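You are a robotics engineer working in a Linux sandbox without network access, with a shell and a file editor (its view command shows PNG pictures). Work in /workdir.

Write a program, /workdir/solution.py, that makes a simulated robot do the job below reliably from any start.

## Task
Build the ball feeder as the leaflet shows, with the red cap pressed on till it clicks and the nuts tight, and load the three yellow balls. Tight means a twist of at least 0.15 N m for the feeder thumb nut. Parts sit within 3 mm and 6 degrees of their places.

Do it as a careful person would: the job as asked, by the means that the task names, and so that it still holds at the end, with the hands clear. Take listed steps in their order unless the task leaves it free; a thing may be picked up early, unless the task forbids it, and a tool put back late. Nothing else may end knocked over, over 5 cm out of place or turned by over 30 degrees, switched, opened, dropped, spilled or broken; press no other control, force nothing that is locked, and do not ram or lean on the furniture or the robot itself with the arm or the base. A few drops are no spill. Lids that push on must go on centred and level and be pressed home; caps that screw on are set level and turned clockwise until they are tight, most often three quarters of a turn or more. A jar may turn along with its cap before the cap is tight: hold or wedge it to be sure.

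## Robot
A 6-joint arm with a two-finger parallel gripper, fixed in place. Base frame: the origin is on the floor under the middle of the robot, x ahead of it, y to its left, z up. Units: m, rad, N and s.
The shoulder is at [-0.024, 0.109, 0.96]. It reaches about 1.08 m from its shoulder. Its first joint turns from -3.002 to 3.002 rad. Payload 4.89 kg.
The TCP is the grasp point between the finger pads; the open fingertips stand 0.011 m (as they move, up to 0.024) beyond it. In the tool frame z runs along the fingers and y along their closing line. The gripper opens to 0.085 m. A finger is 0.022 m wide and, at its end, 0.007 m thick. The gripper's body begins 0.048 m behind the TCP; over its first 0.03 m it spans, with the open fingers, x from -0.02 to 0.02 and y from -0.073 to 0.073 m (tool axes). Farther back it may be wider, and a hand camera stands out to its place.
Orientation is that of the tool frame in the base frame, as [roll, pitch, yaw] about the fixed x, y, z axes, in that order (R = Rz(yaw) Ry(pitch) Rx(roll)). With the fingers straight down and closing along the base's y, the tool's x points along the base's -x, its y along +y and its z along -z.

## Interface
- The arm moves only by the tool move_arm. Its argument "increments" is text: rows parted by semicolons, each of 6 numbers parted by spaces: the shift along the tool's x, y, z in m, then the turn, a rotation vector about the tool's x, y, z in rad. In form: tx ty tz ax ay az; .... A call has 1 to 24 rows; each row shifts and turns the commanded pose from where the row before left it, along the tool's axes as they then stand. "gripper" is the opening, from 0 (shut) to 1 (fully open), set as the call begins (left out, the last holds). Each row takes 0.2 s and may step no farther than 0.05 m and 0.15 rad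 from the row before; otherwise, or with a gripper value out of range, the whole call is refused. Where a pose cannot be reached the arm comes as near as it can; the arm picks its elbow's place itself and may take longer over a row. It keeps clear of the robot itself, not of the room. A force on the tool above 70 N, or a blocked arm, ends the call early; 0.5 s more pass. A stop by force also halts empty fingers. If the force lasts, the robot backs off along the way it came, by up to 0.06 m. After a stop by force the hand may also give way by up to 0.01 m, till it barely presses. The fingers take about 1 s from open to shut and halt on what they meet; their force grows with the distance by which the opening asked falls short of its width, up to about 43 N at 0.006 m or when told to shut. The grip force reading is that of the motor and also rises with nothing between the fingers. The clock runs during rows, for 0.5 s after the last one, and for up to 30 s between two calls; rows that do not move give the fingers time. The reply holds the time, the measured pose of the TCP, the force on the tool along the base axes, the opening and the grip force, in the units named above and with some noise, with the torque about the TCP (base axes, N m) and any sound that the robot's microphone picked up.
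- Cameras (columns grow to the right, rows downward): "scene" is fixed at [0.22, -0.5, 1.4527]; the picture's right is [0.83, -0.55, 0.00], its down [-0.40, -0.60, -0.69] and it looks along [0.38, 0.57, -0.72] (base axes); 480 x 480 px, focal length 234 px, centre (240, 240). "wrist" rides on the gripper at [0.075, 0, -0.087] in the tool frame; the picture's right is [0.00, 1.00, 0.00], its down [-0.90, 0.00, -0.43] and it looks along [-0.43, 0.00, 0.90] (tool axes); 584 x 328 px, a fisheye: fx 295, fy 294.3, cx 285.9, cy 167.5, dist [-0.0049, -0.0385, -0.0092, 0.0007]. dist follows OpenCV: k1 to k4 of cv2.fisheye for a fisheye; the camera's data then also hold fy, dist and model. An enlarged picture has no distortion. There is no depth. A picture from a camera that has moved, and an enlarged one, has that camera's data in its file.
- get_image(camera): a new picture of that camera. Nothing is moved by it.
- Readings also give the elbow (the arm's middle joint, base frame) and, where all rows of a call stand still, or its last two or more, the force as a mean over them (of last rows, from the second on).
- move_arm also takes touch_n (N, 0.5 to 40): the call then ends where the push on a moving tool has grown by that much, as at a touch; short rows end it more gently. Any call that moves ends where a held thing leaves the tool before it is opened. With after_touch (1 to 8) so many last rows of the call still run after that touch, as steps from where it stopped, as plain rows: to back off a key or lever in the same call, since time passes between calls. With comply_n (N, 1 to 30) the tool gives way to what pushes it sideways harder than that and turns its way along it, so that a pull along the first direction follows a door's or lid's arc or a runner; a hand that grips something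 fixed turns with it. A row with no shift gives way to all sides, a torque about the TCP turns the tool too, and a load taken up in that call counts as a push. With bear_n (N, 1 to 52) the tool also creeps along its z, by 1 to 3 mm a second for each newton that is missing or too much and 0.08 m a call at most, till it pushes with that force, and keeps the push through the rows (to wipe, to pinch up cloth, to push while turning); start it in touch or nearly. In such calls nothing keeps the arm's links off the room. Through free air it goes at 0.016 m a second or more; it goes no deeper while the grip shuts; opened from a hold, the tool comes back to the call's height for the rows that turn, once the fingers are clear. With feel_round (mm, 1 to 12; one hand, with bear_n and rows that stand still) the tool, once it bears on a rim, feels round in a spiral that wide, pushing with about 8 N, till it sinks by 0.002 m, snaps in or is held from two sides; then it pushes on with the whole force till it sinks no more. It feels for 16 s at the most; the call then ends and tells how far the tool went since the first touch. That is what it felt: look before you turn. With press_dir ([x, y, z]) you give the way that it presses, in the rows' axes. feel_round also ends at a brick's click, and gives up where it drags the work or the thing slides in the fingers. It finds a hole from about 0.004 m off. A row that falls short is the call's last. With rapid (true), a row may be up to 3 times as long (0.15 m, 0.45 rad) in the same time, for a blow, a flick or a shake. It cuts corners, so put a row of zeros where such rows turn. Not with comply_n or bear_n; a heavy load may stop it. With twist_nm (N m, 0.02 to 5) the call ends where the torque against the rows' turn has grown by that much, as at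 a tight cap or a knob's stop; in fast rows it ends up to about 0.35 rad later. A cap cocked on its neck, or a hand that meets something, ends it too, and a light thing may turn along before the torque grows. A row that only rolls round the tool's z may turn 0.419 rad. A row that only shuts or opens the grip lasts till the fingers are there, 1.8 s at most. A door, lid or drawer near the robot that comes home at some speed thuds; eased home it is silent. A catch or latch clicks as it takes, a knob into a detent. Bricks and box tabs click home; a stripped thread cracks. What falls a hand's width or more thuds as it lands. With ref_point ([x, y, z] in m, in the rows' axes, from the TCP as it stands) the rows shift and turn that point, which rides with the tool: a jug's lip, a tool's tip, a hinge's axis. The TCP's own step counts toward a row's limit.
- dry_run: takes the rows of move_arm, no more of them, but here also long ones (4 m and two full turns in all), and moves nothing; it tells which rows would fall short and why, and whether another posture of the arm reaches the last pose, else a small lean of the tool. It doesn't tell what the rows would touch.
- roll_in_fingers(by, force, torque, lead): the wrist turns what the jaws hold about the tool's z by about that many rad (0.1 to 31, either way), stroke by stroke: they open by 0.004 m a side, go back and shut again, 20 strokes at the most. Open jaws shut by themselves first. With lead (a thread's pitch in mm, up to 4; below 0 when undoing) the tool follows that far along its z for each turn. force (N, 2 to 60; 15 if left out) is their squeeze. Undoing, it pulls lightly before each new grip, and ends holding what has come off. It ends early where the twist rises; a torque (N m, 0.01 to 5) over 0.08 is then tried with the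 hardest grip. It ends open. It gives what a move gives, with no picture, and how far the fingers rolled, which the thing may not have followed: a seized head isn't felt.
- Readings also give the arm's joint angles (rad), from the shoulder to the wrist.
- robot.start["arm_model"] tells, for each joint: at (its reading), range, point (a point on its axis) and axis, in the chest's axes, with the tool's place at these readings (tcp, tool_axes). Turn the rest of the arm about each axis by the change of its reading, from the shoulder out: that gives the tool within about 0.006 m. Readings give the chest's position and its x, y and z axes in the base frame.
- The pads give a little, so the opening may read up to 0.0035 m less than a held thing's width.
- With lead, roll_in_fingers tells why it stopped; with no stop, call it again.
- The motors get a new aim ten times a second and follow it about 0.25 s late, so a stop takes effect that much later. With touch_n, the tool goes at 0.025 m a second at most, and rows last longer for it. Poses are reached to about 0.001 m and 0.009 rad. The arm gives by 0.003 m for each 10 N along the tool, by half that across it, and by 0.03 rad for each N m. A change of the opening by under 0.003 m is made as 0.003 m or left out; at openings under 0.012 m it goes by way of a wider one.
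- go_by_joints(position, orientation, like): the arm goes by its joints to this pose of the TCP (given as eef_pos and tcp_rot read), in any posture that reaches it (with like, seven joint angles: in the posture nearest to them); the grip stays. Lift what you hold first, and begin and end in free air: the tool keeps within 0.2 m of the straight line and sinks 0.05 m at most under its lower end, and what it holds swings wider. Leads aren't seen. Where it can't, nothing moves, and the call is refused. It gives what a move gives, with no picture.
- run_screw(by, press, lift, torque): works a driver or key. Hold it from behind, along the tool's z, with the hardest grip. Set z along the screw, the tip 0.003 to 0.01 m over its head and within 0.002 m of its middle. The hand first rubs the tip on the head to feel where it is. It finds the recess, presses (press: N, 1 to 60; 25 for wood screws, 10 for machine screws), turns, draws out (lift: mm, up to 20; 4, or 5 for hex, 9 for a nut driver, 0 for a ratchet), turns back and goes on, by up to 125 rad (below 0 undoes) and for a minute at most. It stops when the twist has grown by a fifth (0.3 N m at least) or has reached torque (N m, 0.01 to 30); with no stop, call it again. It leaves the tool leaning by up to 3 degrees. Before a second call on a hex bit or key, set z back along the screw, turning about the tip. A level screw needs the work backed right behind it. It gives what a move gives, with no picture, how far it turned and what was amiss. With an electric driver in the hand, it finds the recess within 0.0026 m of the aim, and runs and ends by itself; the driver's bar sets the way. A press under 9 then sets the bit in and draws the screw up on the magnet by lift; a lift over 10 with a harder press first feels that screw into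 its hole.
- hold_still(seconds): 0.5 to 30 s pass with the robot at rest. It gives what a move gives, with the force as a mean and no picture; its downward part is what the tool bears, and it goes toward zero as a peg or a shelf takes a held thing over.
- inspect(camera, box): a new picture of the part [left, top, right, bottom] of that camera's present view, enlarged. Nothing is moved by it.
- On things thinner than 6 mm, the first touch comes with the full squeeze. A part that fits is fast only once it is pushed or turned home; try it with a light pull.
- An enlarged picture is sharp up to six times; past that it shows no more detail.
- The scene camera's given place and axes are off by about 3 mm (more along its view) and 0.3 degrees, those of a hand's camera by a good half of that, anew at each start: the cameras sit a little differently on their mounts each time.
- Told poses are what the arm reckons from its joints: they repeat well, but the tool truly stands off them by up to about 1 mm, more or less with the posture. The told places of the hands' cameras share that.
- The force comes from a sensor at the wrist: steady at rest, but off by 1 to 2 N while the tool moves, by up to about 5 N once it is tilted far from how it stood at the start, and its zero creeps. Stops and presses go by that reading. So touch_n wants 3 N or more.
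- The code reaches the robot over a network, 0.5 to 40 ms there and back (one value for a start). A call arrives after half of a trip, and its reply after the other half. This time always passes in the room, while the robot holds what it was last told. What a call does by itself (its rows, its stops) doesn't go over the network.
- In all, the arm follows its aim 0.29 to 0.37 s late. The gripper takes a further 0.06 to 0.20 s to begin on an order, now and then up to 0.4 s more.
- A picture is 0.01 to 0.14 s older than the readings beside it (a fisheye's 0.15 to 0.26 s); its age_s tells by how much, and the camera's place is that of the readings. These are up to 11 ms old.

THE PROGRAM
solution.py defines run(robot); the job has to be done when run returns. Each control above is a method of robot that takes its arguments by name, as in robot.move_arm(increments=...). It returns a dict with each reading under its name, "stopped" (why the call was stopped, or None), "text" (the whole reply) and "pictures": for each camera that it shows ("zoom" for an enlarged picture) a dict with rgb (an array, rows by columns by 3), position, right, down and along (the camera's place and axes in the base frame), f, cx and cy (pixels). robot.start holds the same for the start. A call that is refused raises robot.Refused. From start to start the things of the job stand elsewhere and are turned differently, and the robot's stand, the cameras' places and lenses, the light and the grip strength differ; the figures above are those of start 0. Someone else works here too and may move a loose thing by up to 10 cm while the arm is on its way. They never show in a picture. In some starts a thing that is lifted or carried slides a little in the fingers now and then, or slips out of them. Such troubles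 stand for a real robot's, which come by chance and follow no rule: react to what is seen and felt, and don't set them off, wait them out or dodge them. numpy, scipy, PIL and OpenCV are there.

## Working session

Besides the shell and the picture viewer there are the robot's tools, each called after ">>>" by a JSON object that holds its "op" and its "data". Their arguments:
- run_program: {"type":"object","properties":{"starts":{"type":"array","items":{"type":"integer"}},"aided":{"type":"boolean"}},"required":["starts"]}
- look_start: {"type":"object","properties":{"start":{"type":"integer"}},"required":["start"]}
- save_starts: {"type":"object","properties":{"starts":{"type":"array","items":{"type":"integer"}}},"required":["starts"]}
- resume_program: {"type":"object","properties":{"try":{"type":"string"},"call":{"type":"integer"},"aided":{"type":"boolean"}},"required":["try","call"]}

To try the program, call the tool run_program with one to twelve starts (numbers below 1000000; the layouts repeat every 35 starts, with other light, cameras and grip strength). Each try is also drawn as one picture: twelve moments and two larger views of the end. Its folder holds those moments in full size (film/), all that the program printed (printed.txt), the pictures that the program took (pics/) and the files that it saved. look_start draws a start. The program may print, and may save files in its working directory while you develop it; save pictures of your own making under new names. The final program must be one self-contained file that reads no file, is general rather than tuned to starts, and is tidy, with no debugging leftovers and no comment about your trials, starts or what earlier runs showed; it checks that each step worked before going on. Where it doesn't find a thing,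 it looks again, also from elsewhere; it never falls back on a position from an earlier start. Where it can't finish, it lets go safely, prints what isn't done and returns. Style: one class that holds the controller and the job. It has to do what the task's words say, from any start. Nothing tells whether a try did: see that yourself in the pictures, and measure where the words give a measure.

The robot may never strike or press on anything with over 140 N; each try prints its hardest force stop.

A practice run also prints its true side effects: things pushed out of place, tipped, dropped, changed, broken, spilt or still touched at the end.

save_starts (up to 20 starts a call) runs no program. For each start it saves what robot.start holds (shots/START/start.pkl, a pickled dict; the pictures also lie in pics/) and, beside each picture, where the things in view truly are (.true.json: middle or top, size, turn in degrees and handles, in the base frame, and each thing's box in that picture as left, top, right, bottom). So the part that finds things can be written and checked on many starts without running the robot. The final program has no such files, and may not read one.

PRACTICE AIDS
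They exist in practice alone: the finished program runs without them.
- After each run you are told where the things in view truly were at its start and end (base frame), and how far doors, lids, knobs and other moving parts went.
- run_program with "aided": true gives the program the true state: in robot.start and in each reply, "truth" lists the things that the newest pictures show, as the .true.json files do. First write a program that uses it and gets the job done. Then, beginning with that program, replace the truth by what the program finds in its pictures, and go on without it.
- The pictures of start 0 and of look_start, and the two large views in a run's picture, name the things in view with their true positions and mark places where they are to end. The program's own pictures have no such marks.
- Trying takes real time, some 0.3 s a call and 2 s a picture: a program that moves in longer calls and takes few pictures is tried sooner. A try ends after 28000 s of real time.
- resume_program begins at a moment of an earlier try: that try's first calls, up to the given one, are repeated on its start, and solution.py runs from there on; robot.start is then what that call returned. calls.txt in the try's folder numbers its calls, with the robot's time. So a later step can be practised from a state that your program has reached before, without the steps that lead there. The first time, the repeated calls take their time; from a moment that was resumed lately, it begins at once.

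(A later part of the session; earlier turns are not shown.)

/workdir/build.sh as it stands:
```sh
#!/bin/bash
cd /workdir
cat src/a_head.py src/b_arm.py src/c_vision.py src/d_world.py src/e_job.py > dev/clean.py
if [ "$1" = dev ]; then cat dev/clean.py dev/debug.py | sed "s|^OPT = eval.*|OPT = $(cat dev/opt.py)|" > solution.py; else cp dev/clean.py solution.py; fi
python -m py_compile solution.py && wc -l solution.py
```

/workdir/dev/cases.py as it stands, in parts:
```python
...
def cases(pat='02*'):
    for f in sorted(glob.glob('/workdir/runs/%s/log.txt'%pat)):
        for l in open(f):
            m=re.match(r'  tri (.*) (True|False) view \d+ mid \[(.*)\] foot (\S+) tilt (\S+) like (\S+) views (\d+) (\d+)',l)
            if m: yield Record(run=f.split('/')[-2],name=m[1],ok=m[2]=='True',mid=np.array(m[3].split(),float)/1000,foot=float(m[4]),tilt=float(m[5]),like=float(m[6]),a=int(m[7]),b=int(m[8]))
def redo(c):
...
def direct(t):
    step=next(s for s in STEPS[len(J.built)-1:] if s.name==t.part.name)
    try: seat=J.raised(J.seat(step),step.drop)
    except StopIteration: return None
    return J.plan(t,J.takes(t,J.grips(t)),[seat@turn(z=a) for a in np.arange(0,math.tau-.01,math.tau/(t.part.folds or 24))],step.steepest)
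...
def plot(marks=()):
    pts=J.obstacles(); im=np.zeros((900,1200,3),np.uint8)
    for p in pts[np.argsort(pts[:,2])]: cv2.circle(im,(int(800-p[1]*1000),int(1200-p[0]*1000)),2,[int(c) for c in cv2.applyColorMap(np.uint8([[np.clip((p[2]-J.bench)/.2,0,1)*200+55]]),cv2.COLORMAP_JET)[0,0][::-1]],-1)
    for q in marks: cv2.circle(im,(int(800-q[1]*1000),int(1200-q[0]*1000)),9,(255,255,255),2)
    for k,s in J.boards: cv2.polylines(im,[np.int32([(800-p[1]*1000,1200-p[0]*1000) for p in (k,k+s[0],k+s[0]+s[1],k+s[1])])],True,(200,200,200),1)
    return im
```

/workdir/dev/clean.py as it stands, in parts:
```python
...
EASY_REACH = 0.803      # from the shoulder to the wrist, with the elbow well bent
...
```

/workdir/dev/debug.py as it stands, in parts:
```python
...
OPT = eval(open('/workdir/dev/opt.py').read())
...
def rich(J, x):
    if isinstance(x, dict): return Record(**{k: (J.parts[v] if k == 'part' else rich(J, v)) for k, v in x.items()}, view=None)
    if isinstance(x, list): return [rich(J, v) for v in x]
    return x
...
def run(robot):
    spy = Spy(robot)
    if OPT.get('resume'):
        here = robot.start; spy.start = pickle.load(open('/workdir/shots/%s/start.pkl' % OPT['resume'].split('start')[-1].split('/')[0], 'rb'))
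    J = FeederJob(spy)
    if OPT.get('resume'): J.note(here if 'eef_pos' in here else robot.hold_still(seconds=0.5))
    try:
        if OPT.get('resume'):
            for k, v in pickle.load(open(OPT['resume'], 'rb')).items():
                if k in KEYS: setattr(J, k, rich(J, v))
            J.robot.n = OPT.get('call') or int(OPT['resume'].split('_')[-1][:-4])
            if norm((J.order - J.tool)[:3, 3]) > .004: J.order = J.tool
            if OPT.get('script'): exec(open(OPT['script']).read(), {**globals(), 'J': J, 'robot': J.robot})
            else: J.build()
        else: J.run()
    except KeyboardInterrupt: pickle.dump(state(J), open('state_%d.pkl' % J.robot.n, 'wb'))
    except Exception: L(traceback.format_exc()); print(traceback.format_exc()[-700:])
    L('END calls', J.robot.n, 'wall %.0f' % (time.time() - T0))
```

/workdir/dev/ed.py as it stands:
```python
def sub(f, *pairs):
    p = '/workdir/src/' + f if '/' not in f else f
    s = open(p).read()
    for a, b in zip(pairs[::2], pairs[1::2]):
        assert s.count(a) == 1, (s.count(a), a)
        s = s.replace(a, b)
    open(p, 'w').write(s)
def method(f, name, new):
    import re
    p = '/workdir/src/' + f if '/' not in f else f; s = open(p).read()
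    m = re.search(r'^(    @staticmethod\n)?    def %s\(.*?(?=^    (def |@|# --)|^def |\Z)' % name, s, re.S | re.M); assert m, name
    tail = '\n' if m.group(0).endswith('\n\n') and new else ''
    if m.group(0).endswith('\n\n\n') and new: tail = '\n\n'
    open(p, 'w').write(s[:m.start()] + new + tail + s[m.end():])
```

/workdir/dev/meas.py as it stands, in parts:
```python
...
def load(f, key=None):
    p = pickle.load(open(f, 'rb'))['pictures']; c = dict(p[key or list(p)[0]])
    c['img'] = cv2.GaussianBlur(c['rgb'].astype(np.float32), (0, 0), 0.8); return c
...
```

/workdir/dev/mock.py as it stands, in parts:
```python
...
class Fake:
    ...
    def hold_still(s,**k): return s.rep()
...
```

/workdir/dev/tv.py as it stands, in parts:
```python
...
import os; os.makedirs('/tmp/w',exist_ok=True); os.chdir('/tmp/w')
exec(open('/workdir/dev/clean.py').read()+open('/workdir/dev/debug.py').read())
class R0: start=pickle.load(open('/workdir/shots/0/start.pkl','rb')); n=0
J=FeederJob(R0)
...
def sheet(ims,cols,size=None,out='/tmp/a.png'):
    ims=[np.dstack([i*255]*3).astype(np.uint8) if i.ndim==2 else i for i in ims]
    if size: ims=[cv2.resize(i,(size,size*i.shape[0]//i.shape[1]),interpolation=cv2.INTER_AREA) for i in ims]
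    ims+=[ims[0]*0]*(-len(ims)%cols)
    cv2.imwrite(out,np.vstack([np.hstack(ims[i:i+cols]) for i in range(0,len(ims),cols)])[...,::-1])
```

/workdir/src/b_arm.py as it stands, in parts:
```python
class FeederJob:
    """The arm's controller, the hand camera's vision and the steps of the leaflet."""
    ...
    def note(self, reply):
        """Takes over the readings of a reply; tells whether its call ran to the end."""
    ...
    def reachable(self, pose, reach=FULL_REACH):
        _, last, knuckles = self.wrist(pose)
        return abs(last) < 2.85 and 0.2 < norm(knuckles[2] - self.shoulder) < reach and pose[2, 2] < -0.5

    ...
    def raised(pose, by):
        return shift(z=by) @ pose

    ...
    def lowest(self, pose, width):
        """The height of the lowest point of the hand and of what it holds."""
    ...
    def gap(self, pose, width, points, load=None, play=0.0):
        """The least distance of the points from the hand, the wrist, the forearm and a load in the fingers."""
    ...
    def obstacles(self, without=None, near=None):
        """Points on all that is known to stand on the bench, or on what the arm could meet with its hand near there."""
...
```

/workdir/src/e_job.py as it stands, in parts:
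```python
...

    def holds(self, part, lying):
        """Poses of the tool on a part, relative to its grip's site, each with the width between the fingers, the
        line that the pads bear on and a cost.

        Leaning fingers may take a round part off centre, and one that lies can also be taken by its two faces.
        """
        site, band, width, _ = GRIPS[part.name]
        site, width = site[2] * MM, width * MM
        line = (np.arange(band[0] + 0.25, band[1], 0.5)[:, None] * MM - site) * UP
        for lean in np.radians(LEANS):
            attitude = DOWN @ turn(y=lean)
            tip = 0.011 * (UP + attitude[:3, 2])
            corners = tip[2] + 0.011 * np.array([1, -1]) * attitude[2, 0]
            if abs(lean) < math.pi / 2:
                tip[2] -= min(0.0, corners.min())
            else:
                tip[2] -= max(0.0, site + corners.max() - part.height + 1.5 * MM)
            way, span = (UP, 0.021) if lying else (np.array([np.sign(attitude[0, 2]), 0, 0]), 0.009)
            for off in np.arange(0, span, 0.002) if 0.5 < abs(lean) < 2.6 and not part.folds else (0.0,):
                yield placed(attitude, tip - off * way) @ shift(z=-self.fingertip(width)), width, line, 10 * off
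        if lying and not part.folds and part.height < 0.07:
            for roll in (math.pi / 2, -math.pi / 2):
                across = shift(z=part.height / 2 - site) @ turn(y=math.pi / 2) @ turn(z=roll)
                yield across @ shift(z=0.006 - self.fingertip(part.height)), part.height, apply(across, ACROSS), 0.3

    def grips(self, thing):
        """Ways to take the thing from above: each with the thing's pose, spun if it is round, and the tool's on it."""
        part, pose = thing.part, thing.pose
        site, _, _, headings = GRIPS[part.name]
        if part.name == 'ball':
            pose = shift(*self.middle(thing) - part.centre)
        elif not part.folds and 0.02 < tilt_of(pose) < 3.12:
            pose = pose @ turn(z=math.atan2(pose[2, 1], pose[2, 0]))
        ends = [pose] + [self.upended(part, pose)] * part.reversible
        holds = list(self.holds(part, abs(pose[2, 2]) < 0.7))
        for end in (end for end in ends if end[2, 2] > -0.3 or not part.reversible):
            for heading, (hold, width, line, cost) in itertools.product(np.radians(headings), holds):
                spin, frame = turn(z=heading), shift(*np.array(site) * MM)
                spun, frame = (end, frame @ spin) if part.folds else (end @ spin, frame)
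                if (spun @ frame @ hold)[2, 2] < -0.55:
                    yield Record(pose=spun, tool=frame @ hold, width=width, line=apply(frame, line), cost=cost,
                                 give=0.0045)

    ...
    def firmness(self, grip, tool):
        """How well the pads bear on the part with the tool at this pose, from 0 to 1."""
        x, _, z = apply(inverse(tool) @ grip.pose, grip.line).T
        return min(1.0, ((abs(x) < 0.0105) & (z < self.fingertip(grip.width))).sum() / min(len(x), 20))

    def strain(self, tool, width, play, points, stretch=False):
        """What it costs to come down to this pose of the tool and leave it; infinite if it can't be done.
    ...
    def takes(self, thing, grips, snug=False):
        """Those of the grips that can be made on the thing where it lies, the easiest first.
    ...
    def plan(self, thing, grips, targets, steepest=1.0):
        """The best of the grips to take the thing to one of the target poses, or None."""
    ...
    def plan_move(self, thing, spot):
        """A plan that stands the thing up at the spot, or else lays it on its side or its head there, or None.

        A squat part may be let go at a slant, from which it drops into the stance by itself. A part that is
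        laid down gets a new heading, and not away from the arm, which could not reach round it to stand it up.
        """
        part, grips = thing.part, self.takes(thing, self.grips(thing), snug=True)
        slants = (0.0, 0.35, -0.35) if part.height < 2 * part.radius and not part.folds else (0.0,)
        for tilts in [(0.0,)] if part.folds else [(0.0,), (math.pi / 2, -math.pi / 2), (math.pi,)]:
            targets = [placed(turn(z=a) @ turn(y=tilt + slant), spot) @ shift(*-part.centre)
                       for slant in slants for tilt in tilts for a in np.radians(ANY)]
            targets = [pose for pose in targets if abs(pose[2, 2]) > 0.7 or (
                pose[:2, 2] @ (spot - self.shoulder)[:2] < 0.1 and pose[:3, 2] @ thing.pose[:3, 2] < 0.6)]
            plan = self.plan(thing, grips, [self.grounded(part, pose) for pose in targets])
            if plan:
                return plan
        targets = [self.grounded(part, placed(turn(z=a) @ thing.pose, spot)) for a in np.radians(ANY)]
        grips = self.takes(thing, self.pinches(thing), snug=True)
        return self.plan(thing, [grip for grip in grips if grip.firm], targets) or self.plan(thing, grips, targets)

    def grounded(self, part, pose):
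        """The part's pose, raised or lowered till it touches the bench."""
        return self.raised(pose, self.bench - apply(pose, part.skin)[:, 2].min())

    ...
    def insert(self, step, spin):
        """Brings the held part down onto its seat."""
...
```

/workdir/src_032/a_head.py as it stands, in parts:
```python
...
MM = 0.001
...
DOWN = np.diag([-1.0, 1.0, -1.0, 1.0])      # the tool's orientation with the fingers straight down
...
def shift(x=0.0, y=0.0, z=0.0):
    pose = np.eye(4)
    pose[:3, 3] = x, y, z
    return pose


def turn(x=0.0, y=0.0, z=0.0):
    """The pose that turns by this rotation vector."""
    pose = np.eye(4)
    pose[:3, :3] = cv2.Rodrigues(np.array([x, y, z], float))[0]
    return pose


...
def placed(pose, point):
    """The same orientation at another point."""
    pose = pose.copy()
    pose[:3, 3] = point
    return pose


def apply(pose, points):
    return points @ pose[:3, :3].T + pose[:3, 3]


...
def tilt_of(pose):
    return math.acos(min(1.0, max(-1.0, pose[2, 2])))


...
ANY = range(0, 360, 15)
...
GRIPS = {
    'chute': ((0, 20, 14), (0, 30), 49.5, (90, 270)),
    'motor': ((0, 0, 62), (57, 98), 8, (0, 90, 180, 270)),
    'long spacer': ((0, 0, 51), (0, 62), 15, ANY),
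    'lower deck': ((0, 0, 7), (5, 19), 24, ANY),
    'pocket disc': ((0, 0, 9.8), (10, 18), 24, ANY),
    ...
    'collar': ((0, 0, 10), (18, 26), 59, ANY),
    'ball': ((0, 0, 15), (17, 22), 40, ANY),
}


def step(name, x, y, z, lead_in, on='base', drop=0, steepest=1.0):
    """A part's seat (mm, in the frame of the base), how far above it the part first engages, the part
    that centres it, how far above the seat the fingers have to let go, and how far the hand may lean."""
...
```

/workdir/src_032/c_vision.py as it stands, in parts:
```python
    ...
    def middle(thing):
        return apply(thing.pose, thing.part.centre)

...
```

```bash
cd /workdir && sed -n '/def stances/,/def silhouette/p' src/c_vision.py; python3 - <<'E'
import json
print(json.load(open('/workdir/runs/034_start178/pics/056_zoom.json')))
E
```

```text
    def stances(self, part):
        """The ways in which a part may rest, as orientations with the height of its centre."""
        step = 0.35 if part.size < 0.11 else 0.14
        headings = np.arange(0, math.tau / part.folds - 0.01, step) if part.folds else [0.0]
        found = [(turn(z=a), part.centre[2]) for a in headings]
        if 'ball' not in part.name and part.size < 0.11:
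            span = math.pi if part.reversible else math.tau
            found += [(turn(z=a) @ turn(y=math.pi / 2), part.radius) for a in np.arange(0, span - 0.01, math.pi / 12)]
        if not part.reversible and part.name not in ('base', 'motor'):
            found += [(turn(z=a) @ turn(y=math.pi), part.height - part.centre[2]) for a in headings]
        return found

    def silhouette(self, view, thing, scale):
{'position': [0.5426, 0.1045, 1.1513], 'right': [0.3413, 0.94, 0.0022], 'down': [0.8515, -0.3102, 0.4228], 'along': [0.3981, -0.1425, -0.9062], 'f': 792.9, 'cx': 291.4, 'cy': 518.6, 'age_s': 0.215}
```

```bash
cd /workdir && cp -r src src_034 && python3 - <<'E'
import sys
sys.path.insert(0,'dev')
from ed import *
sub('a_head.py', """    'ball': ((0, 0, 15), (17, 22), 40, ANY),
}
""", """    'ball': ((0, 0, 15), (17, 22), 40, ANY),
}
# An overturned chute is taken clear of its lugs and righted in two goes, by way of its high end.
RIGHTING_GRIP = ((0, -10, 3), (0, 25), 49.5, (90, 270))
ON_END = turn(x=-math.pi / 2)
""")
sub('e_job.py', "def holds(self, part, lying):", "def holds(self, part, site, band, width, lying):",
"""        site, band, width, _ = GRIPS[part.name]
        site, width = site[2] * MM, width * MM
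""", """        site, width = site[2] * MM, width * MM
""",
"""        site, _, _, headings = GRIPS[part.name]
""", """        overturned = part.name == 'chute' and tilt_of(pose) > 1
        site, band, width, headings = RIGHTING_GRIP if overturned else GRIPS[part.name]
""",
"self.holds(part, abs(pose[2, 2]) < 0.7)", "self.holds(part, site, band, width, abs(pose[2, 2]) < 0.7)",
"""        for tilts in [(0.0,)] if part.folds else [(0.0,), (math.pi / 2, -math.pi / 2), (math.pi,)]:
            targets = [placed(turn(z=a) @ turn(y=tilt + slant), spot) @ shift(*-part.centre)
                       for slant in slants for tilt in tilts for a in np.radians(ANY)]
""", """        choices = [[turn(y=tilt + slant) for slant in slants for tilt in tilts]
                   for tilts in ([(0.0,)] if part.folds else [(0.0,), (math.pi / 2, -math.pi / 2), (math.pi,)])]
        for stances in choices + [[ON_END]] * (part.name == 'chute'):
            targets = [placed(turn(z=a) @ stance, spot) @ shift(*-part.centre) for stance in stances for a in np.radians(ANY)]
""",
"or else lays it on its side or its head there, or None.", "or else lays it on its side, head or end there, or None.")
sub('c_vision.py', """        if not part.reversible and part.name not in ('base', 'motor'):
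""", """        if part.name == 'chute' and part.name in self.strays:
            found += [(turn(z=a) @ ON_END, part.radius) for a in headings]
        if not part.reversible and part.name not in ('base', 'motor'):
""")
E
./build.sh dev; ls runs/032_start160/state_* | head -3
cat > dev/t_chute.py <<'E'
exec(open('/workdir/dev/cases.py').read())
rng=np.random.default_rng(1)
for run in ['032_start160','032_start163','032_start166','031_start140','031_start152','032_start155']:
    f=sorted(glob.glob('/workdir/runs/%s/state_*.pkl'%run),key=lambda f:int(f.split('_')[-1][:-4]))[0]
    for trial in range(4):
        for k,v in pickle.load(open(f,'rb')).items(): setattr(J,k,rich(J,v))
        J.tool=J.order
        t=next(t for t in J.loose if t.part.name=='chute'); home=J.middle(t)
        p=t.part
        spot=np.r_[home[:2],J.bench]
        if trial%2: t.pose=J.raised(J.grounded(p,placed(turn(z=rng.uniform(0,6.28))@turn(x=math.pi+.147),J.middle(J.built[0])+[*rng.uniform(-.02,.02,2),0])@shift(*-p.centre)),.012)
        else: t.pose=J.raised(J.grounded(p,placed(turn(z=rng.uniform(0,6.28))@turn(x=math.pi+.147),home)@shift(*-p.centre)),.008)
        out=[]
        for it in range(5):
            d=direct(t)
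            if d: out.append('direct %.1f slant %.0f'%(d.cost,np.degrees(tilt_of(d.target@d.grip.tool@DOWN)))); break
            m=J.plan_move(t,spot)
            if not m: out.append('none'); break
            out.append('%.0f(w%.0f c%.1f %.0f>%.0f)'%(np.degrees(tilt_of(m.target)),m.grip.width*1000,m.cost,np.degrees(tilt_of(m.grip.pose@m.grip.tool@DOWN)),np.degrees(tilt_of(m.target@m.grip.tool@DOWN)))); t.pose=m.target
        print(run,trial,out)
E
python3 - <<'E'
import math,numpy as np
from scipy.spatial.transform import Rotation as R
for s in (1,-1):
    r=R.from_rotvec([math.pi+s*.147,0,0]); print(s,r.apply([[0,31,32],[0,-13,25.5]])[:,2])
E
time python3 dev/t_chute.py
```

```text
1842 solution.py
runs/032_start160/state_108.pkl
runs/032_start160/state_136.pkl
runs/032_start160/state_162.pkl
1 [-36.19548384 -23.32085606]
-1 [-27.11427246 -27.12910599]
032_start160 0 ['90(w50 c3.0 37>45)', '0(w50 c3.5 45>45)', 'direct 0.7 slant 8']
032_start160 1 ['none']
032_start160 2 ['90(w50 c3.0 37>45)', '0(w50 c3.5 45>45)', 'direct 0.9 slant 8']
032_start160 3 ['172(w64 c1.4 8>8)', '90(w50 c3.1 37>45)', '0(w50 c3.5 45>45)', 'direct 0.7 slant 8']
032_start163 0 ['90(w50 c3.1 37>45)', '0(w50 c3.5 45>45)', 'direct 0.8 slant 8']
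032_start163 1 ['172(w70 c3.2 0>0)', '90(w50 c3.0 37>45)', '0(w50 c3.6 35>55)', 'direct 0.8 slant 8']
032_start163 2 ['90(w50 c3.8 27>55)', '0(w50 c3.7 45>45)', 'direct 0.8 slant 8']
032_start163 3 ['172(w64 c2.3 8>8)', '90(w50 c3.2 37>45)', '0(w50 c3.6 45>45)', 'direct 0.8 slant 8']
032_start166 0 ['90(w50 c2.8 37>45)', '0(w50 c3.5 35>55)', 'direct 1.1 slant 0']
032_start166 1 ['172(w67 c1.4 0>0)', '90(w50 c3.0 37>45)', '0(w50 c3.5 35>55)', 'direct 1.1 slant 0']
032_start166 2 ['90(w50 c3.1 37>45)', '0(w50 c3.5 45>45)', '0(w50 c0.2 0>0)', 'direct 1.0 slant 0']
032_start166 3 ['none']
031_start140 0 ['90(w50 c2.9 37>45)', '0(w50 c3.6 35>55)', 'direct 0.8 slant 8']
031_start140 1 ['172(w70 c1.6 8>8)', '90(w50 c3.1 37>45)', '0(w50 c3.7 45>45)', 'direct 0.8 slant 8']
031_start140 2 ['172(w64 c1.1 0>0)', '172(w64 c1.0 0>0)', '172(w64 c1.0 0>0)', '172(w64 c1.0 0>0)', '172(w64 c1.0 0>0)']
031_start140 3 ['172(w66 c1.2 0>0)', '90(w50 c4.9 27>55)', '0(w50 c3.5 35>55)', 'direct 0.8 slant 8']
031_start152 0 ['90(w50 c3.3 27>55)', '0(w50 c3.6 45>45)', 'direct 0.8 slant 8']
031_start152 1 ['172(w67 c1.4 8>8)', '90(w50 c3.2 37>45)', '0(w50 c3.6 45>45)', 'direct 0.8 slant 8']
031_start152 2 ['90(w50 c3.0 27>55)', '0(w50 c3.6 35>55)', 'direct 0.8 slant 8']
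031_start152 3 ['172(w66 c3.8 16>16)', '90(w50 c3.9 27>55)', '0(w50 c3.8 45>45)', 'direct 1.0 slant 8']
032_start155 0 ['90(w50 c3.3 27>55)', '0(w50 c3.5 45>45)', 'direct 0.8 slant 8']
032_start155 1 ['172(w69 c1.5 0>0)', '90(w50 c6.9 27>55)', '0(w50 c3.6 45>45)', 'direct 0.8 slant 8']
032_start155 2 ['90(w50 c3.2 37>45)', '0(w50 c3.8 35>55)', 'direct 0.8 slant 8']
032_start155 3 ['172(w65 c4.6 16>16)', '90(w50 c3.1 27>55)', '0(w50 c3.5 45>45)', 'direct 0.8 slant 8']
real	0m31.385s
user	0m31.049s
sys	0m0.292s
```

>>> {"op": "save_starts", "data": {"starts": [178]}}

```text
shots/178: start.pkl, pics/000_scene.true.json, pics/000_wrist.true.json
```

```bash
cd /workdir && python3 - <<'E'
import sys
sys.path.insert(0,'dev')
from ed import *
sub('/workdir/dev/debug.py', """    J = FeederJob(spy)
""", """    if OPT.get('fresh'):
        here = robot.start; spy.start = pickle.load(open('/workdir/shots/%s/start.pkl' % OPT['fresh'], 'rb'))
    J = FeederJob(spy)
    if OPT.get('fresh'):
        J.note(here if 'eef_pos' in here else robot.hold_still(seconds=0.5)); J.order = J.tool; J.strays.add('chute')
""")
E
echo "dict(fresh=178, stop=1)" > dev/opt.py; ./build.sh dev
```

```text
1846 solution.py
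```

>>> {"op": "resume_program", "data": {"try": "034_start178", "call": 41}}

```text
start 178: the program ran to its end; ended at 1366 s after 644 calls; force stops 0; side effects: none; picture: runs/036_start178/film.png
truly, at the start (base frame, m): feeder base middle [0.683, 0.107, 0.809], turned -88.0 degrees; gear motor middle [0.788, 0.501, 0.801], turned -76.0 degrees; ball chute middle [0.598, -0.202, 0.764], turned 81.0 degrees; lower deck middle [0.624, 0.321, 0.757], turned -88.0 degrees; pocket disc middle [0.655, 0.497, 0.757], turned 22.0 degrees; top deck middle [0.804, 0.327, 0.756], turned -88.0 degrees; long spacer middle [0.786, -0.05, 0.779], turned -90.0 degrees; short spacer middle [0.597, -0.088, 0.769], turned 85.0 degrees; feeder ball middle [0.61, -0.29, 0.768], turned -90.0 degrees; long spacer middle [0.786, -0.1, 0.779], turned -90.0 degrees; short spacer middle [0.547, -0.135, 0.747], turned -91.0 degrees; feeder ball middle [0.735, -0.287, 0.768], turned 91.0 degrees; long spacer middle [0.786, -0.15, 0.779], turned -90.0 degrees; short spacer middle [0.734, -0.137, 0.769], turned 114.0 degrees; feeder ball middle [0.81, -0.281, 0.768], turned 74.0 degrees; feeder tube middle [0.783, -0.218, 0.788], turned -90.0 degrees
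truly, at the end (base frame, m): feeder base middle [0.683, 0.107, 0.809], turned -88.0 degrees; gear motor middle [0.788, 0.501, 0.801], turned -76.0 degrees; ball chute middle [0.631, 0.105, 0.768], turned -88.0 degrees; lower deck middle [0.624, 0.321, 0.757], turned -88.0 degrees; pocket disc middle [0.655, 0.497, 0.757], turned 22.0 degrees; top deck middle [0.804, 0.327, 0.756], turned -88.0 degrees; long spacer middle [0.786, -0.05, 0.779], turned -90.0 degrees; short spacer middle [0.597, -0.088, 0.769], turned 85.0 degrees; feeder ball middle [0.61, -0.29, 0.768], turned -90.0 degrees; long spacer middle [0.786, -0.1, 0.779], turned -90.0 degrees; short spacer middle [0.547, -0.135, 0.747], turned -91.0 degrees; feeder ball middle [0.735, -0.287, 0.768], turned 91.0 degrees; long spacer middle [0.786, -0.15, 0.779], turned -90.0 degrees; short spacer middle [0.734, -0.137, 0.769], turned 114.0 degrees; feeder ball middle [0.81, -0.281, 0.768], turned 74.0 degrees; feeder tube middle [0.783, -0.218, 0.788], turned -90.0 degrees
Trying again: there is no free place on the bench.
Trying again: the chute slipped out of the fingers.
Trying again: there is no free place on the bench.
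Trying again: the chute can not be taken the right way.
Trying again: the chute can not be taken the right way.
Trying again: the chute slipped out of the fingers.
```

```bash
cd /workdir; grep -v "^   #\|align\|takes" runs/036_start178/log.txt | cut -c1-190 | grep -v "  scan\|fit confirm" | head -150
```

```text
  fit measure_base base view 6 share 0.77 like 2.24 moved [ 0.19 -0.11 -0.73] [ 0.01 -0.01  0.06] 
  fit measure_base base view 8 share 0.76 like 2.05 moved [ 0.44  1.22 -2.86] [ 0.02 -0.03  0.23] mount [ 1.01 -1.2   2.57] [ 0.01  0.09 -0.19]
  fit measure_base base view 11 share 0.77 like 2.21 moved [ 1.21 -0.87  0.07] [-0.1  -0.03  0.07] mount [ 1.09 -0.48  3.09] [-0.08  0.04 -0.27]
  fit measure_base base view 13 share 0.77 like 2.11 moved [0.01 0.02 0.27] [0.02 0.02 0.09] mount [ 0.86 -0.39  2.82] [-0.08  0.1  -0.37]
  fit measure_base base view 16 share 0.78 like 2.25 moved [ 0.08  0.14 -0.16] [-0.02 -0.    0.04] mount [ 1.07 -0.47  3.17] [-0.1   0.08 -0.42]
STEP 0 chute after call 23 wall 129
  tri chute True view 27 mid [707.45 101.24 765.71] foot 11.7 tilt 168.8 like 2.74 views 25 27 1.7s
  spot [ 625.04 -203.67  739.68]
  tri chute True view 36 mid [707.33 101.72 767.17] foot 13.1 tilt 169.8 like 2.76 views 34 36 1.9s
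  plan chute 0.1s cost 1.83 width 70 play 10 firm 1.00 low 18.0 take [ -2.07  -7.73 -15.  ] put [ -5.66  -5.66 -45.  ] to tilt 170
  inhand chute view 47 like 2.58 moved [-0.04 -0.3   0.41] [ 0.14  0.44 -0.32] True 0.1s
  inhand chute view 50 like 2.51 moved [-0.06 -0.06  0.18] [ 0.15 -0.01  0.38] True 0.1s
  lower left 5.3
  tri chute True view 65 mid [ 624.26 -206.26  759.31] foot 7.5 tilt 173.1 like 2.70 views 63 65 1.6s
MISHAP there is no free place on the bench
STEP 0 chute after call 71 wall 249
  tri chute True view 75 mid [ 624.41 -206.48  759.15] foot 7.3 tilt 172.8 like 2.66 views 73 75 1.6s
  spot [552.73  -3.23 739.68]
  tri chute True view 84 mid [ 624.33 -206.41  759.13] foot 7.4 tilt 172.7 like 2.72 views 82 84 1.2s
  plan chute 0.1s cost 1.01 width 67 play 10 firm 1.00 low 11.5 take [  0.   0. -45.] put [ 0.  0. -0.] to tilt 173
MISHAP the chute slipped out of the fingers
STEP 0 chute after call 95 wall 302
  tri chute True view 100 mid [ 636.86 -199.26  759.62] foot 7.9 tilt 173.1 like 2.58 views 98 100 1.3s
MISHAP there is no free place on the bench
STEP 0 chute after call 106 wall 331
  tri chute True view 110 mid [ 637.04 -199.35  759.29] foot 7.4 tilt 172.9 like 2.62 views 108 110 1.7s
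  spot [552.42   4.22 739.68]
  tri chute True view 119 mid [ 636.91 -199.25  759.63] foot 6.7 tilt 174.8 like 2.57 views 117 119 1.5s
  plan chute 0.1s cost 1.01 width 68 play 10 firm 1.00 low 11.9 take [ -0.  -0. -45.] put [ 0. -0. -0.] to tilt 175
  inhand chute view 130 like 2.22 moved [-0.03 -0.13  0.31] [ 0.2  -0.04 -1.1 ] True 0.1s
  inhand chute view 132 like 2.29 moved [ 0.12 -0.3   0.49] [ 0.3  -0.28  0.9 ] True 0.1s
  lower left 1.6
  tri chute True view 144 mid [556.53   5.23 753.67] foot 1.3 tilt 161.5 like 2.76 views 142 144 1.5s
  spot [ 605.51 -197.03  739.68]
  tri chute True view 153 mid [556.32   5.14 753.3 ] foot 0.7 tilt 161.2 like 2.77 views 151 153 1.5s
  plan chute 0.1s cost 1.10 width 69 play 10 firm 1.00 low 5.6 take [-0.  0.  0.] put [ -0.   0. -45.] to tilt 161
  inhand chute view 164 like 1.89 moved [0.04 0.29 3.11] [ 0.06 -0.11 -0.73] True 2.8s
  inhand chute view 167 like 1.93 moved [-0.03  0.51 -0.51] [ 0.11 -0.15  0.5 ] True 2.8s
  lower left 6.4
  tri chute True view 180 mid [ 599.39 -203.68  759.22] foot 7.4 tilt 172.9 like 2.69 views 178 180 1.2s
  spot [538.7   -3.35 739.68]
  tri chute True view 189 mid [ 599.33 -203.89  759.01] foot 7.3 tilt 172.7 like 2.67 views 187 189 1.5s
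  plan chute 0.1s cost 0.84 width 65 play 10 firm 1.00 low 11.3 take [ -0.   0. -45.] put [ -0.   0. -15.] to tilt 173
  inhand chute view 199 like 2.59 moved [-0.01 -1.34  0.26] [ 0.12 -0.11 -0.81] True 0.1s
  inhand chute view 201 like 2.22 moved [ 0.03  0.06 -0.09] [-0.16 -0.07  0.75] True 0.1s
  lower left 0.6
  tri chute True view 211 mid [538.4   -6.31 751.54] foot -0.3 tilt 173.0 like 2.70 views 209 211 1.5s
  spot [ 615.14 -223.78  739.68]
  tri chute True view 220 mid [538.95  -6.39 751.22] foot -0.5 tilt 172.9 like 2.70 views 218 220 1.5s
  plan chute 0.1s cost 0.98 width 65 play 10 firm 1.00 low 3.5 take [ -0.   0. -15.] put [ -0.   0. -45.] to tilt 173
  inhand chute view 232 like 2.64 moved [ 0.   -1.47  0.01] [ 0.25 -0.09 -0.26] True 0.1s
  inhand chute view 235 like 2.64 moved [ 0.02 -0.15  0.3 ] [ 0.12 -0.07  0.12] True 0.1s
  lower left 7.3
  tri chute True view 248 mid [ 613.93 -226.85  759.2 ] foot 7.5 tilt 172.6 like 2.65 views 246 248 1.5s
  spot [543.57  -4.07 739.68]
  tri chute True view 259 mid [ 614.09 -226.74  758.86] foot 7.1 tilt 172.7 like 2.69 views 257 259 1.2s
  plan chute 0.1s cost 0.98 width 65 play 10 firm 1.00 low 11.2 take [ -0.   0. -45.] put [ -0.   0. -15.] to tilt 173
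  inhand chute view 271 like 2.63 moved [ 0.09 -1.74  0.13] [ 0.13 -0.32 -0.67] True 0.1s
  inhand chute view 273 like 2.64 moved [ 0.18 -0.19  0.32] [ 0.18 -0.2   0.06] True 0.1s
  lower left -0.6
MISHAP the chute can not be taken the right way
STEP 0 chute after call 279 wall 736
  tri chute True view 284 mid [543.72  -6.78 751.01] foot -0.7 tilt 172.7 like 2.67 views 282 284 1.2s
  spot [ 610.98 -216.1   739.68]
  tri chute True view 295 mid [543.46  -6.46 751.08] foot -0.8 tilt 172.9 like 2.66 views 293 295 1.3s
  plan chute 0.0s cost 0.91 width 65 play 10 firm 1.00 low 3.4 take [ -0.   0. -15.] put [ -0.   0. -45.] to tilt 173
  inhand chute view 304 like 2.66 moved [ 0.17 -1.46  0.35] [ 0.28 -0.32 -0.72] True 0.1s
  inhand chute view 307 like 2.60 moved [-0.24 -0.02 -0.59] [0.08 0.17 0.28] True 0.1s
  lower left 7.6
  tri chute True view 319 mid [ 609.49 -219.77  758.85] foot 7.5 tilt 172.0 like 2.68 views 317 319 1.1s
  spot [538.44  -3.18 739.68]
  tri chute True view 330 mid [ 609.71 -219.61  758.78] foot 7.3 tilt 172.2 like 2.67 views 328 330 1.1s
  plan chute 0.1s cost 0.91 width 66 play 10 firm 1.00 low 11.1 take [ -0.  -0. -45.] put [ -0.  -0. -15.] to tilt 172
  inhand chute view 340 like 2.64 moved [ 0.01 -1.09 -0.23] [-0.   -0.27 -0.66] True 0.1s
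  inhand chute view 342 like 2.63 moved [ 0.11 -0.15  0.01] [ 0.06 -0.23 -0.08] True 0.1s
  lower left -0.4
  tri chute True view 352 mid [537.46  -6.29 750.85] foot -0.8 tilt 172.6 like 2.67 views 350 352 1.1s
  spot [ 617.52 -222.86  739.68]
  tri chute True view 363 mid [537.34  -6.19 750.97] foot -0.8 tilt 172.9 like 2.64 views 361 363 1.2s
  plan chute 0.1s cost 1.01 width 66 play 10 firm 1.00 low 3.3 take [  0.   0. -15.] put [  0.  -0. -45.] to tilt 173
  inhand chute view 373 like 2.56 moved [-0.11 -1.05 -0.1 ] [ 0.24  0.04 -0.81] True 0.1s
  inhand chute view 375 like 2.57 moved [-0.15  0.03 -0.25] [ 0.1  -0.02  0.12] True 0.1s
  lower left 7.9
  tri chute True view 388 mid [ 616.06 -226.03  759.64] foot 7.7 tilt 173.1 like 2.69 views 386 388 1.2s
  spot [538.79 -14.43 739.68]
  tri chute True view 399 mid [ 616.09 -226.03  759.39] foot 7.6 tilt 172.9 like 2.67 views 397 399 1.3s
  plan chute 0.1s cost 0.99 width 66 play 10 firm 1.00 low 11.7 take [ -0.   0. -45.] put [ -0.   0. -15.] to tilt 173
  inhand chute view 408 like 2.61 moved [-0.02 -1.67  0.21] [ 0.18 -0.12 -1.06] True 0.1s
  inhand chute view 410 like 2.62 moved [-0.06 -0.15 -0.15] [ 0.21 -0.04  0.  ] True 0.1s
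  lower left -0.1
  tri chute True view 420 mid [539.31 -16.8  751.3 ] foot -0.4 tilt 172.8 like 2.64 views 418 420 1.6s
  spot [ 613.53 -214.25  739.68]
  tri chute True view 431 mid [539.22 -16.66 751.33] foot -0.4 tilt 172.9 like 2.70 views 429 431 1.4s
  plan chute 0.1s cost 0.92 width 66 play 10 firm 1.00 low 3.7 take [  0.  -0. -15.] put [  0.   0. -45.] to tilt 173
  inhand chute view 440 like 2.54 moved [-0.11 -0.69  0.1 ] [ 0.25  0.13 -0.67] True 0.1s
  inhand chute view 443 like 2.25 moved [-0.15 -0.51 -0.61] [-0.3   0.08  0.76] True 0.1s
  lower left 8.8
MISHAP the chute can not be taken the right way
STEP 0 chute after call 453 wall 1180
  tri chute True view 458 mid [ 612.64 -216.53  758.86] foot 7.2 tilt 172.6 like 2.68 views 456 458 1.3s
  spot [542.09  -9.95 739.68]
  tri chute True view 469 mid [ 612.83 -216.05  759.86] foot 7.0 tilt 174.7 like 2.61 views 467 469 1.4s
  plan chute 0.1s cost 0.85 width 64 play 10 firm 1.00 low 12.2 take [  0.  -0. -45.] put [  0.  -0. -15.] to tilt 175
  inhand chute view 480 like 2.21 moved [0.01 0.44 0.37] [ 0.27 -0.06 -1.04] True 0.1s
  inhand chute view 482 like 2.55 moved [-0.01 -0.35 -0.34] [-0.33 -0.2   1.57] True 0.1s
  lower left -0.0
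  tri chute True view 493 mid [540.72 -13.86 751.96] foot -0.0 tilt 173.4 like 2.71 views 491 493 1.9s
  spot [ 622.35 -194.35  739.68]
  tri chute True view 504 mid [540.88 -14.44 751.03] foot -0.6 tilt 172.7 like 2.65 views 502 504 1.8s
  plan chute 0.1s cost 0.93 width 65 play 10 firm 1.00 low 3.4 take [  0.  -0. -15.] put [  0.  -0. -30.] to tilt 173
  inhand chute view 517 like 2.64 moved [ 0.16 -0.82  0.63] [ 0.19 -0.12  0.28] True 0.2s
  inhand chute view 520 like 2.63 moved [-0.24  0.19 -1.03] [0.1  0.07 0.03] True 0.1s
  lower left 8.0
  tri chute True view 532 mid [ 620.92 -197.83  759.34] foot 7.5 tilt 172.9 like 2.69 views 530 532 2.3s
  spot [538.65 -20.52 739.68]
  tri chute True view 543 mid [ 621.26 -198.04  759.33] foot 7.5 tilt 173.0 like 2.70 views 541 543 2.5s
  plan chute 0.1s cost 5.41 width 50 play 10 firm 1.00 low 8.9 take [ -36.22   21.26 -119.54] put [ 27.5   47.63 -30.  ] to tilt 90
  inhand chute view 553 like 2.17 moved [-2.08  0.18  2.33] [-0.59 -0.85 -0.06] True 3.3s
  inhand chute view 556 like 1.80 moved [ 0.46 -1.04 -0.19] [ 0.04 -0.12 -0.05] True 3.5s
  lower left -1.0
  tri chute True view 567 mid [539.85 -21.32 770.77] foot 0.2 tilt 89.8 like 2.64 views 565 567 1.3s
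  spot [ 621.12 -202.25  739.68]
  tri chute True view 578 mid [540.02 -21.53 770.84] foot 0.2 tilt 89.8 like 2.59 views 576 578 1.4s
  plan chute 0.1s cost 3.99 width 50 play 10 firm 1.00 low 25.7 take [-17.62 -29.98 -30.03] put [  -0.  -55. -180.] to tilt 0
  inhand chute view 587 like 2.42 moved [-1.23 -1.36  1.33] [0.02 1.25 0.04] True 4.1s
  inhand chute view 591 like 2.50 moved [ 0.49  1.23 -0.1 ] [-0.04  0.09 -0.04] True 0.1s
  lower left 8.3
  tri chute True view 604 mid [ 618.89 -202.02  763.68] foot 8.2 tilt 0.0 like 2.54 views 602 604 2.3s
  plan chute 0.0s cost 0.82 width 50 play 10 firm 1.00 low 22.0 take [ 0.03  8.   -0.21] put [-0.49  7.87  2.29] to tilt 0
MISHAP the chute slipped out of the fingers
STEP 0 chute after call 617 wall 1608
  tri chute True view 622 mid [ 617.32 -202.45  763.68] foot 8.2 tilt 0.0 like 2.71 views 620 622 1.6s
  plan chute 0.0s cost 0.69 width 50 play 10 firm 1.00 low 22.0 take [ 0.07  8.   -0.5 ] put [-0.49  7.87  2.29] to tilt 0
  inhand chute view 631 like 2.35 moved [-0.03  0.04  0.29] [-0.04  0.1   0.25] True 0.1s
  inhand chute view 633 like 2.44 moved [-0.16 -0.1   0.42] [ 0.01  0.06 -0.11] True 0.1s
  fit check_base base view 634 share 0.94 like 2.25 moved [-0.54  0.55 -0.08] [-0.    0.    0.04] 
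  fit check_base base view 634 share 0.93 like 2.25 moved [-0.54  0.55 -0.08] [-0.    0.    0.04] 
  lower left -0.3
  fit seated chute view 644 share 0.83 like 2.54 moved [-0.31  0.52 -0.08] [ 0.02  0.05 -0.03] 
END calls 644 wall 1656
```

```bash
cd /workdir && cat > dev/t_chute2.py <<'E'
exec(open('/workdir/dev/cases.py').read())
ims=[]
spots=[np.array(m.split(),float)/1000 for m in re.findall(r'spot \[(.*)\]',open('/workdir/runs/036_start178/log.txt').read())]
cs=[c for c in cases('036*') if c.b in (36,84,119,153,189,220,259,295,330,363,399,431,469,504,543)]
for c,spot in list(zip(cs,spots))[:8]:
    t,a,b=redo(c)
    g=list(J.grips(t)); tk=J.takes(t,g,snug=True)
    targets=[J.grounded(t.part,placed(turn(z=a_)@ON_END,spot)@shift(*-t.part.centre)) for a_ in np.radians(ANY)]
    p=J.plan(t,tk,targets); p2=J.plan(t,[Record(**vars(x)) for x in g],targets)
    print(c.b,'y axis',t.pose[:2,1].round(2),'grips',[(round(math.degrees(tilt_of(x.pose@x.tool@DOWN)))) for x in g],'takes',[(round(math.degrees(tilt_of(x.pose@x.tool@DOWN))),round(x.cost,1)) for x in tk][:8],bool(p),bool(p2))
    if p2:
        x=p2.grip; T=x.pose@x.tool; pts=J.obstacles(without=t,near=J.middle(t))
        for x in g:
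            T=x.pose@x.tool
            if (x.tool[1,2])>0.5: print('     slant %.0f gap %.1f own %.1f low %.1f firm %.2f reach %s strain %.1f'%(math.degrees(tilt_of(T@DOWN)),1000*J.gap(T,x.width,pts,play=.01),1000*J.gap(T,x.width+.01,apply(t.pose,t.part.cloud)),1000*(J.lowest(T,x.width)-J.bench),J.firmness(x,T),J.reachable(T,EASY_REACH),J.strain(T,x.width,.01,pts)))
    if c.b in (84,189): ims.append(plot([spot,J.middle(t)]))
sheet(ims,2,900,'/workdir/dev/a.png')
E
python3 dev/t_chute2.py
```

```text
Traceback (most recent call last):
  File "/workdir/dev/t_chute2.py", line 9, in <module>
    p=J.plan(t,tk,targets); p2=J.plan(t,[Record(**vars(x)) for x in g],targets)
                               ~~~~~~^^^^^^^^^^^^^^^^^^^^^^^^^^^^^^^^^^^^^^^^^^
  File "<string>", line 1756, in <lambda>
  File "<string>", line 1805, in _
AttributeError: 'types.SimpleNamespace' object has no attribute 'play'
```

View /workdir/dev/a.png

```text
The path /workdir/dev/a.png does not exist. Please provide a valid path.
```

```bash
cd /workdir && sed -i 's/Record(\*\*vars(x))/Record(**vars(x),play=.01)/' dev/t_chute2.py && python3 dev/t_chute2.py
```

```text
36 y axis [-0.13 -0.98] grips [48, 38, 53, 28, 43, 10, 48, 53, 38, 43, 28, 10] takes [(10, np.float64(1.8)), (10, np.float64(2.9)), (10, np.float64(3.1)), (10, np.float64(3.1)), (10, np.float64(3.2)), (10, np.float64(3.4))] False True
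     slant 53 gap 0.0 own 5.0 low 9.0 firm 1.00 reach True strain inf
     slant 43 gap 0.0 own 5.0 low 8.9 firm 1.00 reach True strain inf
     slant 53 gap 0.0 own 5.0 low -3.3 firm 1.00 reach True strain inf
     slant 43 gap 0.0 own 5.0 low 8.9 firm 1.00 reach True strain inf
84 y axis [-0.66 -0.74] grips [48, 38, 52, 28, 42, 7, 48, 52, 38, 42, 28, 7] takes [] False True
     slant 52 gap 0.0 own 5.0 low 4.4 firm 1.00 reach True strain inf
     slant 42 gap 0.0 own 5.0 low 4.3 firm 1.00 reach True strain inf
     slant 52 gap 0.0 own 5.0 low -9.1 firm 1.00 reach True strain inf
     slant 42 gap 0.0 own 5.0 low 4.3 firm 1.00 reach True strain inf
119 y axis [-0.64 -0.76] grips [50, 40, 50, 30, 40, 5, 50, 50, 40, 40, 30, 5] takes [] False True
     slant 50 gap 0.0 own 5.0 low 5.2 firm 1.00 reach True strain inf
     slant 40 gap 0.0 own 5.0 low 5.1 firm 1.00 reach True strain inf
     slant 50 gap 0.0 own 5.0 low -3.5 firm 1.00 reach True strain inf
     slant 40 gap 0.0 own 5.0 low 5.1 firm 1.00 reach True strain inf
153 y axis [ 0.03 -0.95] grips [36, 26, 16, 54, 19, 36, 26, 54, 16, 19] takes [(16, np.float64(2.1)), (16, np.float64(2.2)), (16, np.float64(2.4)), (16, np.float64(2.4))] False True
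     slant 54 gap 0.0 own 5.0 low -3.3 firm 1.00 reach True strain inf
     slant 54 gap 0.0 own 5.0 low -20.5 firm 1.00 reach True strain inf
189 y axis [-0.71 -0.69] grips [48, 38, 52, 28, 42, 7, 48, 52, 38, 42, 28, 7] takes [(7, np.float64(0.5)), (7, np.float64(0.5)), (7, np.float64(1.5)), (7, np.float64(1.5)), (7, np.float64(1.8)), (7, np.float64(1.8)), (7, np.float64(1.8)), (7, np.float64(1.8))] False True
     slant 52 gap 0.0 own 5.0 low 4.3 firm 1.00 reach True strain inf
     slant 42 gap 0.0 own 5.0 low 4.2 firm 1.00 reach True strain inf
     slant 52 gap 0.0 own 5.0 low -9.2 firm 1.00 reach True strain inf
     slant 42 gap 0.0 own 5.0 low 4.2 firm 1.00 reach True strain inf
220 y axis [-0.26 -0.96] grips [48, 38, 52, 28, 42, 7, 48, 52, 38, 42, 28, 7] takes [(7, np.float64(1.4)), (7, np.float64(1.4)), (7, np.float64(1.7)), (7, np.float64(1.7)), (7, np.float64(2.0)), (7, np.float64(2.0)), (7, np.float64(2.0)), (7, np.float64(2.0))] False True
     slant 52 gap 0.0 own 5.0 low -3.4 firm 1.00 reach True strain inf
     slant 42 gap 0.0 own 5.0 low -3.5 firm 1.00 reach True strain inf
     slant 52 gap 0.0 own 5.0 low -16.5 firm 1.00 reach True strain inf
     slant 42 gap 0.0 own 5.0 low -3.5 firm 1.00 reach True strain inf
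259 y axis [-0.71 -0.7 ] grips [48, 38, 52, 28, 42, 7, 48, 52, 38, 42, 28, 7] takes [(7, np.float64(0.6)), (7, np.float64(0.6)), (7, np.float64(1.5)), (7, np.float64(1.5)), (7, np.float64(1.8)), (7, np.float64(1.8)), (7, np.float64(2.1)), (7, np.float64(2.1))] False True
     slant 52 gap 0.0 own 5.0 low 4.1 firm 1.00 reach True strain inf
     slant 42 gap 0.0 own 5.0 low 4.0 firm 1.00 reach True strain inf
     slant 52 gap 0.0 own 5.0 low -9.5 firm 1.00 reach True strain inf
     slant 42 gap 0.0 own 5.0 low 4.0 firm 1.00 reach True strain inf
295 y axis [-0.28 -0.95] grips [48, 38, 52, 28, 42, 7, 48, 52, 38, 42, 28, 7] takes [(7, np.float64(0.5)), (7, np.float64(0.5)), (7, np.float64(1.5)), (7, np.float64(1.5)), (7, np.float64(1.7)), (7, np.float64(1.7)), (7, np.float64(1.8)), (7, np.float64(1.8))] False True
     slant 52 gap 0.0 own 5.0 low -3.6 firm 1.00 reach True strain inf
     slant 42 gap 0.0 own 5.0 low -3.7 firm 1.00 reach True strain inf
     slant 52 gap 0.0 own 5.0 low -16.6 firm 1.00 reach True strain inf
     slant 42 gap 0.0 own 5.0 low -3.7 firm 1.00 reach True strain inf
```

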